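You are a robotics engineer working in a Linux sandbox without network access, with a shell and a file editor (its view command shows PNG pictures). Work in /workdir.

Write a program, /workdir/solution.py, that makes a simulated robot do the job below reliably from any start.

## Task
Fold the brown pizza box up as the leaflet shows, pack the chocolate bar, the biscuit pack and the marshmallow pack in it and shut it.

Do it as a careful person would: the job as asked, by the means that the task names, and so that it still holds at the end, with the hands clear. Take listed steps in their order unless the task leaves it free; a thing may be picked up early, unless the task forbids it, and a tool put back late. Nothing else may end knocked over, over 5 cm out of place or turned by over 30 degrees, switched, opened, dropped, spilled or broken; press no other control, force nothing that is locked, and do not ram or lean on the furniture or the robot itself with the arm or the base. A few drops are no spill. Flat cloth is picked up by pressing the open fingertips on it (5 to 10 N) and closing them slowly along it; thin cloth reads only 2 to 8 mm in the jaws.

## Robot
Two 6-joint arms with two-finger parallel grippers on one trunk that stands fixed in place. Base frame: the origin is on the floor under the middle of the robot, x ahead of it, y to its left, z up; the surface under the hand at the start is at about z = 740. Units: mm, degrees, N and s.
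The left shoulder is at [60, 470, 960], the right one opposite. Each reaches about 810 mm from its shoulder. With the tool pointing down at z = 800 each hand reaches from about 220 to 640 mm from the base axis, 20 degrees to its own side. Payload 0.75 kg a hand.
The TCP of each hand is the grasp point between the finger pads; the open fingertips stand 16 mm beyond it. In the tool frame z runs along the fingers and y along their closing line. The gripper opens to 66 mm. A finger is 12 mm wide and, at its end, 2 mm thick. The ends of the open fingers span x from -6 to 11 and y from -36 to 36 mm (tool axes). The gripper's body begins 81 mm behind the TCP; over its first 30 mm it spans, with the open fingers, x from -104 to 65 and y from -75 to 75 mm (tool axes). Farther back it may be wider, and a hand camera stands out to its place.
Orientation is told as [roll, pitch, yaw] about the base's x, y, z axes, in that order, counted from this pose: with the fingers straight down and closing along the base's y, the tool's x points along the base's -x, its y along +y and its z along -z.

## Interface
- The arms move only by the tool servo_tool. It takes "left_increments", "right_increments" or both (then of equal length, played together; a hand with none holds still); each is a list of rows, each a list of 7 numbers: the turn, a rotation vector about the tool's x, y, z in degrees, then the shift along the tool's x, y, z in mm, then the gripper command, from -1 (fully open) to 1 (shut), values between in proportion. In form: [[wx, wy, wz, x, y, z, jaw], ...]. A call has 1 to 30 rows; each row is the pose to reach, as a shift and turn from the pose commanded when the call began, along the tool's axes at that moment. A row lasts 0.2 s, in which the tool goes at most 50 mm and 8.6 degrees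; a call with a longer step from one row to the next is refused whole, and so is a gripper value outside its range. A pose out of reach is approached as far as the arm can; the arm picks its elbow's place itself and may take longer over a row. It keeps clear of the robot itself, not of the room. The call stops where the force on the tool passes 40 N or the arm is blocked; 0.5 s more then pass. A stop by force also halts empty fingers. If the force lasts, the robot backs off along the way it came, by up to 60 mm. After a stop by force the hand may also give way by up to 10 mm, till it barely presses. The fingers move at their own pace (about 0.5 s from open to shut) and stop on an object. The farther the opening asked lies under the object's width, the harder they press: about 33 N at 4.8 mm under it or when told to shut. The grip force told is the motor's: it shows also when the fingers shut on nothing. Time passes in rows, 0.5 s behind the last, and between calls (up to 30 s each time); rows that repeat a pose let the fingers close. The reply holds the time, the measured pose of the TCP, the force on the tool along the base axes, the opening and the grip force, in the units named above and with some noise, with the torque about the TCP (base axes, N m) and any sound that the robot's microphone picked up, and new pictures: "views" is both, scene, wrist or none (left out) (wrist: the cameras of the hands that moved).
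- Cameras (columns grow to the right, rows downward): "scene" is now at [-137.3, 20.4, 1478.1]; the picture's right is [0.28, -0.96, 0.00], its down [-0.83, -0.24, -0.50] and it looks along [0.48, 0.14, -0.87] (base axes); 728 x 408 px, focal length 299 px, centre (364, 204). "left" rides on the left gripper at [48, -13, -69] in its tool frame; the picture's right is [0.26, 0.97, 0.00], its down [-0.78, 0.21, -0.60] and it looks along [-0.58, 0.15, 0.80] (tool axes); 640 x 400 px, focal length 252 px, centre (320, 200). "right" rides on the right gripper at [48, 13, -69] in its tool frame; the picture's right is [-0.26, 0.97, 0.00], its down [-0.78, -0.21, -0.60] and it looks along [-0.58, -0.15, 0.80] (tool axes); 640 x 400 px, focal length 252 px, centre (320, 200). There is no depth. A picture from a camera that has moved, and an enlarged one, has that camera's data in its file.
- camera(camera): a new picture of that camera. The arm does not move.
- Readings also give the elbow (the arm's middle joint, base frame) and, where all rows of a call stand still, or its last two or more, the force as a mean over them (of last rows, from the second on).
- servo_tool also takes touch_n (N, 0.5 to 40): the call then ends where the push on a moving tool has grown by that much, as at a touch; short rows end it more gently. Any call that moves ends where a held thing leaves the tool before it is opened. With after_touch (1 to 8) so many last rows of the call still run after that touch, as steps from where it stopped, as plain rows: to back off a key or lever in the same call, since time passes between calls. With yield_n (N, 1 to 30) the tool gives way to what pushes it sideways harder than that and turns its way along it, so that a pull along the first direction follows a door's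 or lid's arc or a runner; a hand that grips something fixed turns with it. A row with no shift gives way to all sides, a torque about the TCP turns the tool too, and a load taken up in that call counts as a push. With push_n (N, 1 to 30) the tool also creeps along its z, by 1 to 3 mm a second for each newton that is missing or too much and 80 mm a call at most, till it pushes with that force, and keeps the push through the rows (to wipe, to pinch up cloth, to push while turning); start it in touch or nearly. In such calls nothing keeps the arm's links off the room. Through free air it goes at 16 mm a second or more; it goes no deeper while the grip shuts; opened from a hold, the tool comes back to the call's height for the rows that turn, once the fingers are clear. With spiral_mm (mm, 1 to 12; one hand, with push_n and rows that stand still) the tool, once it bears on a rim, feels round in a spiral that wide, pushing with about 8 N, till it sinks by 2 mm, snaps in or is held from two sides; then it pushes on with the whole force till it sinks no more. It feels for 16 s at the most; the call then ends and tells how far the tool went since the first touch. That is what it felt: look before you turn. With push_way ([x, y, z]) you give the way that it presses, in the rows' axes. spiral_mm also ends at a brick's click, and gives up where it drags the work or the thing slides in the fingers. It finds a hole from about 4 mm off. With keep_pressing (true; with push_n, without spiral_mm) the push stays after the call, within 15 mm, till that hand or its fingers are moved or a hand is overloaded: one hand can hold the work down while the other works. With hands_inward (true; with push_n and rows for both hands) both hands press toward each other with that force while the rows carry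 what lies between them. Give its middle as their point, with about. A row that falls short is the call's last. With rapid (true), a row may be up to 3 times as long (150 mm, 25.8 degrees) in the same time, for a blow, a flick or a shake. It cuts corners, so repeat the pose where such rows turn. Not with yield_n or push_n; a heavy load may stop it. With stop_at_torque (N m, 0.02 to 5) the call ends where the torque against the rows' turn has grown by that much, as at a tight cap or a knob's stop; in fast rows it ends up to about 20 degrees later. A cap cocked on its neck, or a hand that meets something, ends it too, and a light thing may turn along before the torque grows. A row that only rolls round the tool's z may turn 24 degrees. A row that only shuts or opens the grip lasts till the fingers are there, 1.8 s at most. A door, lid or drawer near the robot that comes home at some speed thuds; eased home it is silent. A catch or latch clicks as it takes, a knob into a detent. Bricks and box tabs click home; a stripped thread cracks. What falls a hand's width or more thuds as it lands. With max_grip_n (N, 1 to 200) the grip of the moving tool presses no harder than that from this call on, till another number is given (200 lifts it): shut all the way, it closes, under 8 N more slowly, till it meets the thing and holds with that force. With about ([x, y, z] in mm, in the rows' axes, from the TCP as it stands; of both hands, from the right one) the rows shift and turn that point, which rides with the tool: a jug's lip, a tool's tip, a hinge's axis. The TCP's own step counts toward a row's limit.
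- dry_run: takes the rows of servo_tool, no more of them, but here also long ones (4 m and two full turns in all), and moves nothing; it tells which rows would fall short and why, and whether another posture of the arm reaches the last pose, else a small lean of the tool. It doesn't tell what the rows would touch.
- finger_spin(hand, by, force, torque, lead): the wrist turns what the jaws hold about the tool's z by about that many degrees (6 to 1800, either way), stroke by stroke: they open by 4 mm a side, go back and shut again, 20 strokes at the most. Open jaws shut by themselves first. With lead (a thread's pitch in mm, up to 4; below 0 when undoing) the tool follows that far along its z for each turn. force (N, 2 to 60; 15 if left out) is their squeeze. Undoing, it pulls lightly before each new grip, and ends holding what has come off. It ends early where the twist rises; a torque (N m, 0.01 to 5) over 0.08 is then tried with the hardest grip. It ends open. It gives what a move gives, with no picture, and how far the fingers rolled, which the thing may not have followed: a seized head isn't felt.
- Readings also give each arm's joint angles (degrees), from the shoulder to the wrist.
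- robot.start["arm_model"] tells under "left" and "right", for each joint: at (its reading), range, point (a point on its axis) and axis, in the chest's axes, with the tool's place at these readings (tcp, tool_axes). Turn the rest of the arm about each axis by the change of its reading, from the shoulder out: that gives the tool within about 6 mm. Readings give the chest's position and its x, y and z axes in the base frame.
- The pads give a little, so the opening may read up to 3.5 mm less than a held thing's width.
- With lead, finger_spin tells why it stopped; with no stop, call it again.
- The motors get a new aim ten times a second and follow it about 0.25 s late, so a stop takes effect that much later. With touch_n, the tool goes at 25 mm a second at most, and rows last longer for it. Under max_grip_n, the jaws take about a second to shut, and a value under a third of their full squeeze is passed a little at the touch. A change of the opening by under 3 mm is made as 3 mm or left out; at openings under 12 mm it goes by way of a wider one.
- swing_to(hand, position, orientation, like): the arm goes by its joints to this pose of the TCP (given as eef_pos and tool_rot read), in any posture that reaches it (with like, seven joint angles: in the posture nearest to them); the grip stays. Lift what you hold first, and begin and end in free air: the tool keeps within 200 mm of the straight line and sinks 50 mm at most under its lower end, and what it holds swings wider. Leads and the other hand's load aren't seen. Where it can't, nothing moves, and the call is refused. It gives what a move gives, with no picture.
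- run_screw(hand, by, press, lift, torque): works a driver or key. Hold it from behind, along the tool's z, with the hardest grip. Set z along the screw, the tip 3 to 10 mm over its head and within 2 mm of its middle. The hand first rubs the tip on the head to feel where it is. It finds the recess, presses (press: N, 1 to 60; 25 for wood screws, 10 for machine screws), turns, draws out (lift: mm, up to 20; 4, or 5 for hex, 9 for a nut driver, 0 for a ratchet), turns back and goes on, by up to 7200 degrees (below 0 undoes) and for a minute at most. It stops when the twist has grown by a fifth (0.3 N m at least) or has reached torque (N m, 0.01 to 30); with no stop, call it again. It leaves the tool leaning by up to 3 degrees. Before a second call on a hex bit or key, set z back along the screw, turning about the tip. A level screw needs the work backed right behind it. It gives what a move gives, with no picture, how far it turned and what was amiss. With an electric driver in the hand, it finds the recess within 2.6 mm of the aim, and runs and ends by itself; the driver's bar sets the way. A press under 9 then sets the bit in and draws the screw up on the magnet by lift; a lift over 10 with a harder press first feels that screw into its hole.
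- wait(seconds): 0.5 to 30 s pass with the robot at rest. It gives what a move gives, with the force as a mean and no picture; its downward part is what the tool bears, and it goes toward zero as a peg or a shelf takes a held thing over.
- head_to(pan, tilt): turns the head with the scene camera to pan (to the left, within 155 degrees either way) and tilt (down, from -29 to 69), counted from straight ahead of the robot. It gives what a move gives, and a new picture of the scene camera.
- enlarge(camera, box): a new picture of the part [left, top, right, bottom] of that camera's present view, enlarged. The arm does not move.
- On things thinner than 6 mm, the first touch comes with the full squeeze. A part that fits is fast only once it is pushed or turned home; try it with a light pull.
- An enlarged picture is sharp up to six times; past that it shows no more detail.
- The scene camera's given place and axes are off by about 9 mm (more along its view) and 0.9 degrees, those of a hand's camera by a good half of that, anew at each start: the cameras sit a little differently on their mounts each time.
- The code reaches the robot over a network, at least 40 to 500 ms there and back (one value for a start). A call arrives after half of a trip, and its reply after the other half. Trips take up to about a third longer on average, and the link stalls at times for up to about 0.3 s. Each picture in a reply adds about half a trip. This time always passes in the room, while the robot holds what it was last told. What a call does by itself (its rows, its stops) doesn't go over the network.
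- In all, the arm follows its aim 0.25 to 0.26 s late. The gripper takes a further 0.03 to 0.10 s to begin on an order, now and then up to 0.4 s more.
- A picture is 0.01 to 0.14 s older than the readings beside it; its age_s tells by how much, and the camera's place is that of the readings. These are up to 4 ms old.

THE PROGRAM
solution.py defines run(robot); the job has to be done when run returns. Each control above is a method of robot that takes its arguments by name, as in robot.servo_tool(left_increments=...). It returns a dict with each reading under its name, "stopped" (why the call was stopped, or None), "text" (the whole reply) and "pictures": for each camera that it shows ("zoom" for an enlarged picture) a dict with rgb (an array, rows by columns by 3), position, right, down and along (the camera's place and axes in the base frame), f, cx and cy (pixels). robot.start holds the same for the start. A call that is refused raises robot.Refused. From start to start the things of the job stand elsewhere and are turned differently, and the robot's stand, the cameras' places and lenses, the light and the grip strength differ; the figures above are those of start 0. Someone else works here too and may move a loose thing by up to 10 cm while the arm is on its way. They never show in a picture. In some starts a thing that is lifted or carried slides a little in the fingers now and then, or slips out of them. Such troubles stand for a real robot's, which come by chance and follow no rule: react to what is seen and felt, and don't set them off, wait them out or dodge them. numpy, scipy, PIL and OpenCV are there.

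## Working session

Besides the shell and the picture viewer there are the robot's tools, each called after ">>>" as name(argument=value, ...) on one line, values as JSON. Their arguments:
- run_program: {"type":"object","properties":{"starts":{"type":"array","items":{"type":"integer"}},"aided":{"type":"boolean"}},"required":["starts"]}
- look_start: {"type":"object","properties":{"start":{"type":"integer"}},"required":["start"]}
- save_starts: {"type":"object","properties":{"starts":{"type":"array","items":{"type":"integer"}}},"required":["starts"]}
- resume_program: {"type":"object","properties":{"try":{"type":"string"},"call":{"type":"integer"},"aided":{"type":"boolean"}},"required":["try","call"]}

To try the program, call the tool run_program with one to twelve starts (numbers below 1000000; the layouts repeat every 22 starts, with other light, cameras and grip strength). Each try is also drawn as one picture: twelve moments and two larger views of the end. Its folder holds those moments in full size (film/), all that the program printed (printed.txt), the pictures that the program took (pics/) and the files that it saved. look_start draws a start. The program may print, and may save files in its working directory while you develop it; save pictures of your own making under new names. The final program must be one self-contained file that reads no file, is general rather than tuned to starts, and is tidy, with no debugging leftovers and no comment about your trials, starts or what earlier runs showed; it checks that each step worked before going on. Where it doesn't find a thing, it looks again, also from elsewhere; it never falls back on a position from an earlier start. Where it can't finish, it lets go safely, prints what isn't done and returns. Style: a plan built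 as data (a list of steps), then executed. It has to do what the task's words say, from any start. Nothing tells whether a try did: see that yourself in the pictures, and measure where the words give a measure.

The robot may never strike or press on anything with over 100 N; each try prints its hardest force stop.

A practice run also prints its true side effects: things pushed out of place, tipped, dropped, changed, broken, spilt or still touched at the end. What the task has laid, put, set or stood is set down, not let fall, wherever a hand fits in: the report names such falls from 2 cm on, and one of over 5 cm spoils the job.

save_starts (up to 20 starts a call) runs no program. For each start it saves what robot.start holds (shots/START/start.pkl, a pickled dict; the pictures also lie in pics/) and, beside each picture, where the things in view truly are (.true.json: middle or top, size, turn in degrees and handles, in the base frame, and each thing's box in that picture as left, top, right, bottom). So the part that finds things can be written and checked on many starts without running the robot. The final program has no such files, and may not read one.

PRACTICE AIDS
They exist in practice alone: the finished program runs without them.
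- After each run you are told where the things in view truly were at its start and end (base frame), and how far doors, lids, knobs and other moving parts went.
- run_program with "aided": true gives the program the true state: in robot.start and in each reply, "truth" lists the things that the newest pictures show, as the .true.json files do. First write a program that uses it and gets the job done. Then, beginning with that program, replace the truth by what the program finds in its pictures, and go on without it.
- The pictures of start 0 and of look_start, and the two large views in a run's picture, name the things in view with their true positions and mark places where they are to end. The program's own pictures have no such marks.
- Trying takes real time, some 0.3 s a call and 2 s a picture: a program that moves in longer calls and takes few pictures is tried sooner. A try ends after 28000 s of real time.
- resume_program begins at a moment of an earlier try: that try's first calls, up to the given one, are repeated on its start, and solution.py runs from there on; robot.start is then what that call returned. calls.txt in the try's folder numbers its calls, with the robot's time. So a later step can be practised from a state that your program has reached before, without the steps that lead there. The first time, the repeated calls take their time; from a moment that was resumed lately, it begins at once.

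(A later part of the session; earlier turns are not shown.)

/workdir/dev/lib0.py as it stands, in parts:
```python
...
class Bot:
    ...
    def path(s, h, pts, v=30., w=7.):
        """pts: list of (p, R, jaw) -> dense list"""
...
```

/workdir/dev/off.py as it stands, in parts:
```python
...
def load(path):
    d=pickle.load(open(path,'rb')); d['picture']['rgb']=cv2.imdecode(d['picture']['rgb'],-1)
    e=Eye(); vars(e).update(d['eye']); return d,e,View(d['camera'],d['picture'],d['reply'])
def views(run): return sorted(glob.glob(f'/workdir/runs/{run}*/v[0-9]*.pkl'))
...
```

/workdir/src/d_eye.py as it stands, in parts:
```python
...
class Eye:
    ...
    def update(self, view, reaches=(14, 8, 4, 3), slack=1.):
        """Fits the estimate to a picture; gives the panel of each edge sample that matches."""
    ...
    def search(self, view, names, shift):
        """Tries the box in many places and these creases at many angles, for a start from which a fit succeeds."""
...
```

```bash
cd /workdir; cat dev/fake2.py dev/off.py dev/m.py dev/sub.py
```

```text
"""kinematics-only stand-in: python3 dev/fake2.py START..  (reach, step size, clearance, python errors of solution.py)"""
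import sys,os,pickle,json,numpy as np
os.chdir('/workdir/tmp'); sys.path.insert(0,'/workdir/dev'); import body
from scipy.spatial.transform import Rotation as Rot
from scipy.spatial import cKDTree
class Fake:
    class Refused(Exception): pass
    def __init__(s,n,G):
        s.G=G; s.start=pickle.load(open(f'/workdir/shots/{n}/start.pkl','rb')); d={}
        for c in ['scene','left','right']:
            for x in json.load(open(f'/workdir/shots/{n}/pics/000_{c}.true.json'))['things']: d[x['name']]=x
        s.things=d; b=d['brown pizza box']; s.fake_box=[*b['centre'][:2],b['yaw']%360]
        s.st=dict(s.start,left_grasp_force=10,right_grasp_force=10); s.n=0; s.w={'left':66,'right':66}; s.P={h:G['read_pose'](s.st,h) for h in s.w}; s.rows=0; s.pics=0; s.msgs=[]
    def resume(s,job):
        for h in s.w: s.P[h]=job.arms.sent[h]=(job.arms.goal[h].p,job.arms.goal[h].R); s.w[h]=job.arms.goal[h].width
        job.eye.x[:30]=0
    def chk(s,h,p,R):
        G=s.G; q=G['joints_of'](h,p,R); D=np.linalg.norm(p-199.8*R[:,2]-G['SHOULDER'][h]); bad=[]
        if D>600: bad.append(f'far{D:.0f}')
        if q[4]<8 or q[4]>125: bad.append('pitch')
        if q[1]+78.8>69.5: bad.append('sh')
        if abs(q[3])>170 or abs(q[5])>172: bad.append(f'roll{q[3]:.0f},{q[4]:.0f},{q[5]:.0f}')
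        p0,R0=s.P[h]
        if np.linalg.norm(p-p0)>49.5 or np.linalg.norm(G['turn_of'](R@R0.T))>8.55: bad.append('STEP')
        o=G['OTHER'][h]; A=body.cloud(h,p,R,s.w[h])
        if np.linalg.norm(p-s.P[o][0])<400:
            d=body.clearance(A,body.cloud(o,*s.P[o],s.w[o]))
            if d<15: bad.append(f'hands{d:.0f}'); os.environ.get('V') and print(s.n,h,round(d),p.round(),R[:,0].round(1),s.P[o][0].round(),s.P[o][1][:,0].round(1))
        if A[0][:,2].min()<745: bad.append(f'table{A[0][:,2].min():.0f}')
        Q=np.vstack(A)
        if ((Q[:,0]<178)&(Q[:,2]<895)).any(): bad.append('plate')
        s.P[h]=(p,R); s.st[h+'_eef_pos']=list(p); s.st[h+'_tool_rot']=list(Rot.from_matrix(R@G['DOWN']).as_euler('xyz',degrees=True)); s.st[h+'_grip_width']=s.w[h]
        return f'{s.n}{h[0]}:{",".join(bad)}' if bad else None
    def out(s):
        r=dict(s.st); r['pictures']=dict(s.start['pictures']); r['pictures']['zoom']=r['pictures']['scene']; return r
    def servo_tool(s,**k):
        s.n+=1; P=dict(s.P); ms={}; s.pics+=bool(k.get('views'))
        n=len(k.get('left_increments') or k['right_increments']); s.rows+=n
        for i in range(n):
            for h in ('left','right'):
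                if h+'_increments' in k:
                    r=k[h+'_increments'][i]; p,R=P[h]; s.w[h]=max(2,33*(1-r[6])); m=s.chk(h,p+R@r[3:6],R@Rot.from_rotvec(np.radians(r[:3])).as_matrix())
                    if m: ms.setdefault(h,[]).append(m)
        for m in ms.values(): s.msgs.append(m[len(m)//2])
        return s.out()
    def __getattr__(s,name):
        def f(**k): s.n+=1; s.pics+=1; return s.out()
        return f
for n in (sys.argv[1:] if sys.argv[1]!='all' else range(22)):
    G={'__name__':'x'}; exec(compile(open('/workdir/solution.py').read(),'solution.py','exec'),G)
    f=Fake(int(n),G); G['run'](f); print('start',n,'calls',f.n,'pics',f.pics,'s',f.rows//5,' '.join(f.msgs[:14]),len(f.msgs) or '')
"""offline vision: from off import *"""
import glob,pickle,json,sys,os,numpy as np,cv2
G={}
def reload():
    t=''.join(open(f).read() for f in sorted(glob.glob('/workdir/src/[a-f]_*.py')))+open('/workdir/dev/hooks.py').read().replace("open('log.txt', 'w')","open('/dev/null', 'w')")
    exec(compile(t,'src','exec'),G); globals().update({k:v for k,v in G.items() if not k.startswith('__')})
reload()
def load(path):
    d=pickle.load(open(path,'rb')); d['picture']['rgb']=cv2.imdecode(d['picture']['rgb'],-1)
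    e=Eye(); vars(e).update(d['eye']); return d,e,View(d['camera'],d['picture'],d['reply'])
def views(run): return sorted(glob.glob(f'/workdir/runs/{run}*/v[0-9]*.pkl'))
def overlay(e):
    view,x,goal,miss=e.last; im=np.uint8(255*(view.rgb/255.)**.7).copy(); pose,fr=e.scene(view,x); im[view.hidden[::2,::2]>0,2]|=64
    for i,P in OUTLINES:
        Q=np.c_[P,np.full(len(P),1.5)]@fr[0][i].T+fr[1][i]
        if ((Q-pose[0])@pose[1][:,2]>10).all(): cv2.polylines(im,[np.int32(view.project(pose,Q)*4)],True,(255,0,255),1,cv2.LINE_AA,2)
    for u,m in zip(goal,miss): cv2.circle(im,tuple(np.int32(u+.5).tolist()),1,(255,255,0) if abs(m)<1.5 else (255,0,0),-1)
    return im
def sheet(ims,cols,scale=1,path='/workdir/tmp/a.png'):
    h,w=max(i.shape[0] for i in ims),max(i.shape[1] for i in ims); S=np.zeros((h*-(-len(ims)//cols),w*cols,3),np.uint8)
    for k,i in enumerate(ims): S[k//cols*h:k//cols*h+i.shape[0],k%cols*w:k%cols*w+i.shape[1]]=i
    cv2.imwrite(path,cv2.resize(S,None,fx=scale,fy=scale,interpolation=cv2.INTER_AREA)[:,:,::-1])
"""m.py RUN COLS SCALE glob.. (globs relative to the run folder; RUN = number or number_start)"""
import sys,glob
from PIL import Image, ImageDraw
d=glob.glob(f'/workdir/runs/{sys.argv[1]}*')[0]; cols=int(sys.argv[2]); sc=float(sys.argv[3]); fs=[]
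for p in sys.argv[4:]: fs+=sorted(f for f in glob.glob(f'{d}/{p}*')+glob.glob(f'{d}/*/{p}*') if f[-4:] in('.png','.jpg'))
W,H=int(640*sc),int(400*sc); im=Image.new('RGB',(W*cols,H*((len(fs)+cols-1)//cols)))
for k,f in enumerate(fs):
    i=Image.open(f).convert('RGB')
    if f.endswith('png'): i=i.point(lambda v:int(255*(v/255)**.7))
    s=min(W/i.width,H/i.height); i=i.resize((int(i.width*s),int(i.height*s)),Image.LANCZOS); ImageDraw.Draw(i).text((3,3),f.split('/')[-1][:-4],fill=(255,255,0)); im.paste(i,((k%cols)*W,(k//cols)*H))
im.save('/workdir/tmp/a.png')
def sub(f,a,b,n=1):
    f=f if '/' in f else __import__('glob').glob(f'/workdir/src/{f}_*.py')[0]
    t=open(f).read(); assert t.count(a)>=1,(f,a); open(f,'w').write(t.replace(a,b) if n==0 else t.replace(a,b,n))
def cut(f,a,b,new):
    """replace from the start of a up to (not including) b"""
    f=f if '/' in f else __import__('glob').glob(f'/workdir/src/{f}_*.py')[0]
    t=open(f).read(); i=t.index(a); j=t.index(b,i+1) if b else len(t); open(f,'w').write(t[:i]+new+t[j:])
```

```bash
cd /workdir && cat > tmp/shares.py <<'E'
import sys; sys.path.insert(0,'dev')
from off import *
for run in ('051','054','057','060','061','063','065','067'):
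    out=[]
    for f in views(run):
        d,e,v=load(f); o=dict(d['options']); s=o.pop('search',None)
        if not d['options']: continue
        try:
            if s: e.search(v,*s)
            e.update(v,**o); out.append(f"{f.split('/')[-1][1:4]}{d['camera'][0]}:{e.share:.2f}/{v.expected}")
        except Exception as x: out.append('X')
    print(run,' '.join(out))
E
python3 tmp/shares.py; ls runs | tail -3; du -sh runs; df -h /workdir | tail -1
```

```text
051 011r:0.73/51 021r:0.77/53 029r:0.81/77 050s:0.93/362 051r:1.00/85 061r:1.00/97 067r:1.00/120 092s:0.84/369 097l:0.96/192
054 152s:0.96/379 159s:0.95/376 166s:0.95/377 167r:0.79/53 169l:0.93/164 180l:0.74/88 184s:0.98/350 190l:0.98/42 199l:0.91/47 207l:0.91/70
057 236s:1.00/288
060 320s:0.85/283 322r:0.84/107 322s:0.88/213 335r:0.76/87 335s:0.88/212 350s:0.86/313 352r:0.58/60 352s:0.88/304 363r:0.74/68 363s:0.88/307 378s:0.90/324
061 380s:0.89/320 386r:0.75/72 386s:0.88/226 394s:0.82/311
063 401s:0.73/274 406s:0.81/308 412s:0.79/258 417s:0.83/311 424s:0.79/268 429s:0.83/316 431s:0.83/311 452s:0.63/211
065 356s:0.92/292 358r:0.88/43 358s:0.94/216 367r:0.89/64 367s:0.94/217 382s:0.91/322 387r:0.82/65 387s:0.85/217 395s:0.90/311 401s:0.85/282 406s:0.90/311 412s:0.91/267 417s:0.92/311 423s:0.90/270 428s:0.92/311 430s:0.92/312 440s:0.73/316 442s:0.84/264 444s:0.63/252 464s:0.64/194 466s:0.58/301
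067 436s:0.89/182 442s:0.85/220 463s:0.95/176 465s:0.95/176
065_start14
066_start14
067_start14
513M	runs
/dev/vda        252G  2.0G   80G   3% /
```

```bash
cd /workdir && ./L 067 220; ./L 065 200 | sed -n 1,200p | grep -n -E "pack|grasp|gripped|near|above|down" | head -30
```

```text
0 TEXT ['4.14 times; it has an f, cx and cy of its own']
429 == 7 swing
431 style (50, 1) [25.5 -1.1]
434 over r [-37 -6 113] [29 -7 112] F [3 4 1] w 66.0 g 0.1 back 90.5 lid 59.2 flap 52.2 rw 97.8 lw 96.7
436 swung box [426.5 -50.5 178. ] 0.89 [426.0, -45.0, 741.0] 178.0 0 lid 59~1/59 flap 54~1/52 rbe 84~0/84 rw 98~1/98 lw 98~0/97
436 ck7 box [426.5 -50.5 178. ] 0.89 [426.0, -45.0, 741.0] 178.0 0 lid 59~1/59 flap 54~1/52 rbe 84~0/84 rw 98~1/98 lw 98~0/97
436 == 8 tuck
438 above l [0 -67 180] [0 -90 157] F [5 -3 0] w 33.0 g 0.1 back 90.5 lid 59.5 flap 52.2 rw 97.8 lw 96.7
440 taken l [-2 -63 152] [-2 -86 128] F [1 0 1] w 33.0 g 0.1 back 90.3 lid 62.5 flap 57.2 rw 97.8 lw 96.7
443 backed r [-35 110 36] [31 109 36] F [2 2 1] w 66.0 g 0.0 back 90.1 lid 62.6 flap 57.2 rw 97.8 lw 96.7
443 box [426.3 -50.6 177.9] 0.85 [425.0, -45.0, 741.0] 178.0 0 lid 62~1/63 flap 54~1/57 rbe 84~0/90 rw 98~1/98 lbe 87~0/90 lw 98~0/97
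445 guided -2.2 l [-4 -59 119] [-3 -82 95] F [2 -6 1] w 33.3 g 1.3 back 87.8 lid 75.0 flap 86.8 rw 97.8 lw 96.7
445 r [-36 109 37] [30 109 37] F [-1 3 -2] w 66.0 g 0.1
445 miss [-3.4 -0.1 6.1]
447 guided -2.2 l [-5 -61 106] [-5 -84 83] F [-3 -2 1] w 33.1 g 1.4 back 86.7 lid 79.8 flap 87.2 rw 97.8 lw 96.7
447 r [-37 110 37] [29 110 37] F [0 3 -2] w 66.0 g 0.0
447 miss [-5.4 0.2 6.1]
449 guided -2.2 l [-5 -62 94] [-5 -86 71] F [0 -3 0] w 33.1 g 0.9 back 86.7 lid 80.3 flap 91.0 rw 97.8 lw 96.7
449 r [-37 110 37] [29 110 37] F [-1 3 -2] w 66.0 g 0.1
449 miss [-5.1 -0.3 6.3]
451 guided -2.2 l [-5 -62 85] [-5 -85 61] F [-2 -3 1] w 33.3 g 1.3 back 86.8 lid 83.0 flap 93.6 rw 97.8 lw 96.7
451 r [-37 110 37] [29 110 37] F [0 4 -1] w 66.0 g 0.1
451 miss [-5.4 0.4 6.6]
453 rolled l [-7 -62 84] [-7 -116 62] F [-1 1 0] w 58.0 g 0.0 back 86.8 lid 83.7 flap 91.4 rw 97.8 lw 96.7
458 pressed l [-5 -65 48] [-5 -120 27] F [0 0 9] w 58.8 g 2.3 back 87.7 lid 94.4 flap 83.9 rw 97.2 lw 96.3
460 off l [-8 -64 122] [-7 -118 102] F [0 0 -3] w 58.0 g 0.1 back 87.7 lid 94.4 flap 83.9 rw 97.2 lw 96.3
463 box [426.7 -49.8 177.7] 0.95 [426.0, -44.0, 741.0] 178.0 0 back 89~0/88 lid 90~8/94 flap 90~3/84 rbe 84~0/90 rw 98~1/97 lbe 87~0/90 lw 98~0/96
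465 ck8 box [426.6 -49.8 177.7] 0.95 [426.0, -44.0, 741.0] 178.0 0 back 89~0/88 lid 90~9/94 flap 90~3/84 rbe 84~0/90 rw 98~1/97 lbe 87~0/90 lw 98~0/96
2:347 == 2 near wing
32:396 pack chocolate bar [354.9 329.4 78.7] 0.69 [351. 333. -100.]
33:396 grasp (35, 180, -1) 1.08
34:397 near [352.8 328.9 79.7] 0.77
35:399 gripped l [55 -369 3] [94 -375 2] F [1 0 1] w 39.8 g 6.7
36:401 above l [-55 0 105] [-15 -1 105] F [7 -6 0] w 39.8 g 6.6
37:403 down l [-59 6 11] [-19 5 11] F [1 -2 0] w 39.8 g 7.0
38:406 packed [458. -46. -91.] [458.0, -46.0, 751.0] 0
41:407 pack biscuit pack [465.4 270.7 65.3] 0.9 [461. 275. -115.]
42:407 grasp (35, 180, -1) 0.85
43:408 near [462.7 270.8 64.6] 1.0
44:410 gripped l [-54 -309 9] [-16 -325 9] F [2 -1 3] w 41.2 g 4.7
45:412 above l [3 2 105] [44 2 105] F [5 -5 0] w 41.2 g 4.4
46:414 down l [-25 7 17] [16 7 16] F [4 -4 4] w 41.1 g 3.5
47:417 packed [424. -47. -92.] [424.0, -47.0, 754.0] 0
50:418 pack marshmallow pack [580. 286. 70.6] 0.71 [577. 292. 71.]
51:418 grasp (20, 180, -1) 0.79
52:419 near [578.1 286.7 70.9] 0.87
53:421 gripped l [-159 -335 7] [-118 -348 7] F [1 0 3] w 43.2 g 6.7
54:423 above l [30 2 104] [73 1 104] F [5 -7 0] w 43.2 g 6.6
55:425 down l [22 5 23] [65 5 23] F [6 -9 14] w 43.0 g 5.7
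56:428 packed [380. -48. 88.] [380.0, -48.0, 754.0] 0
```

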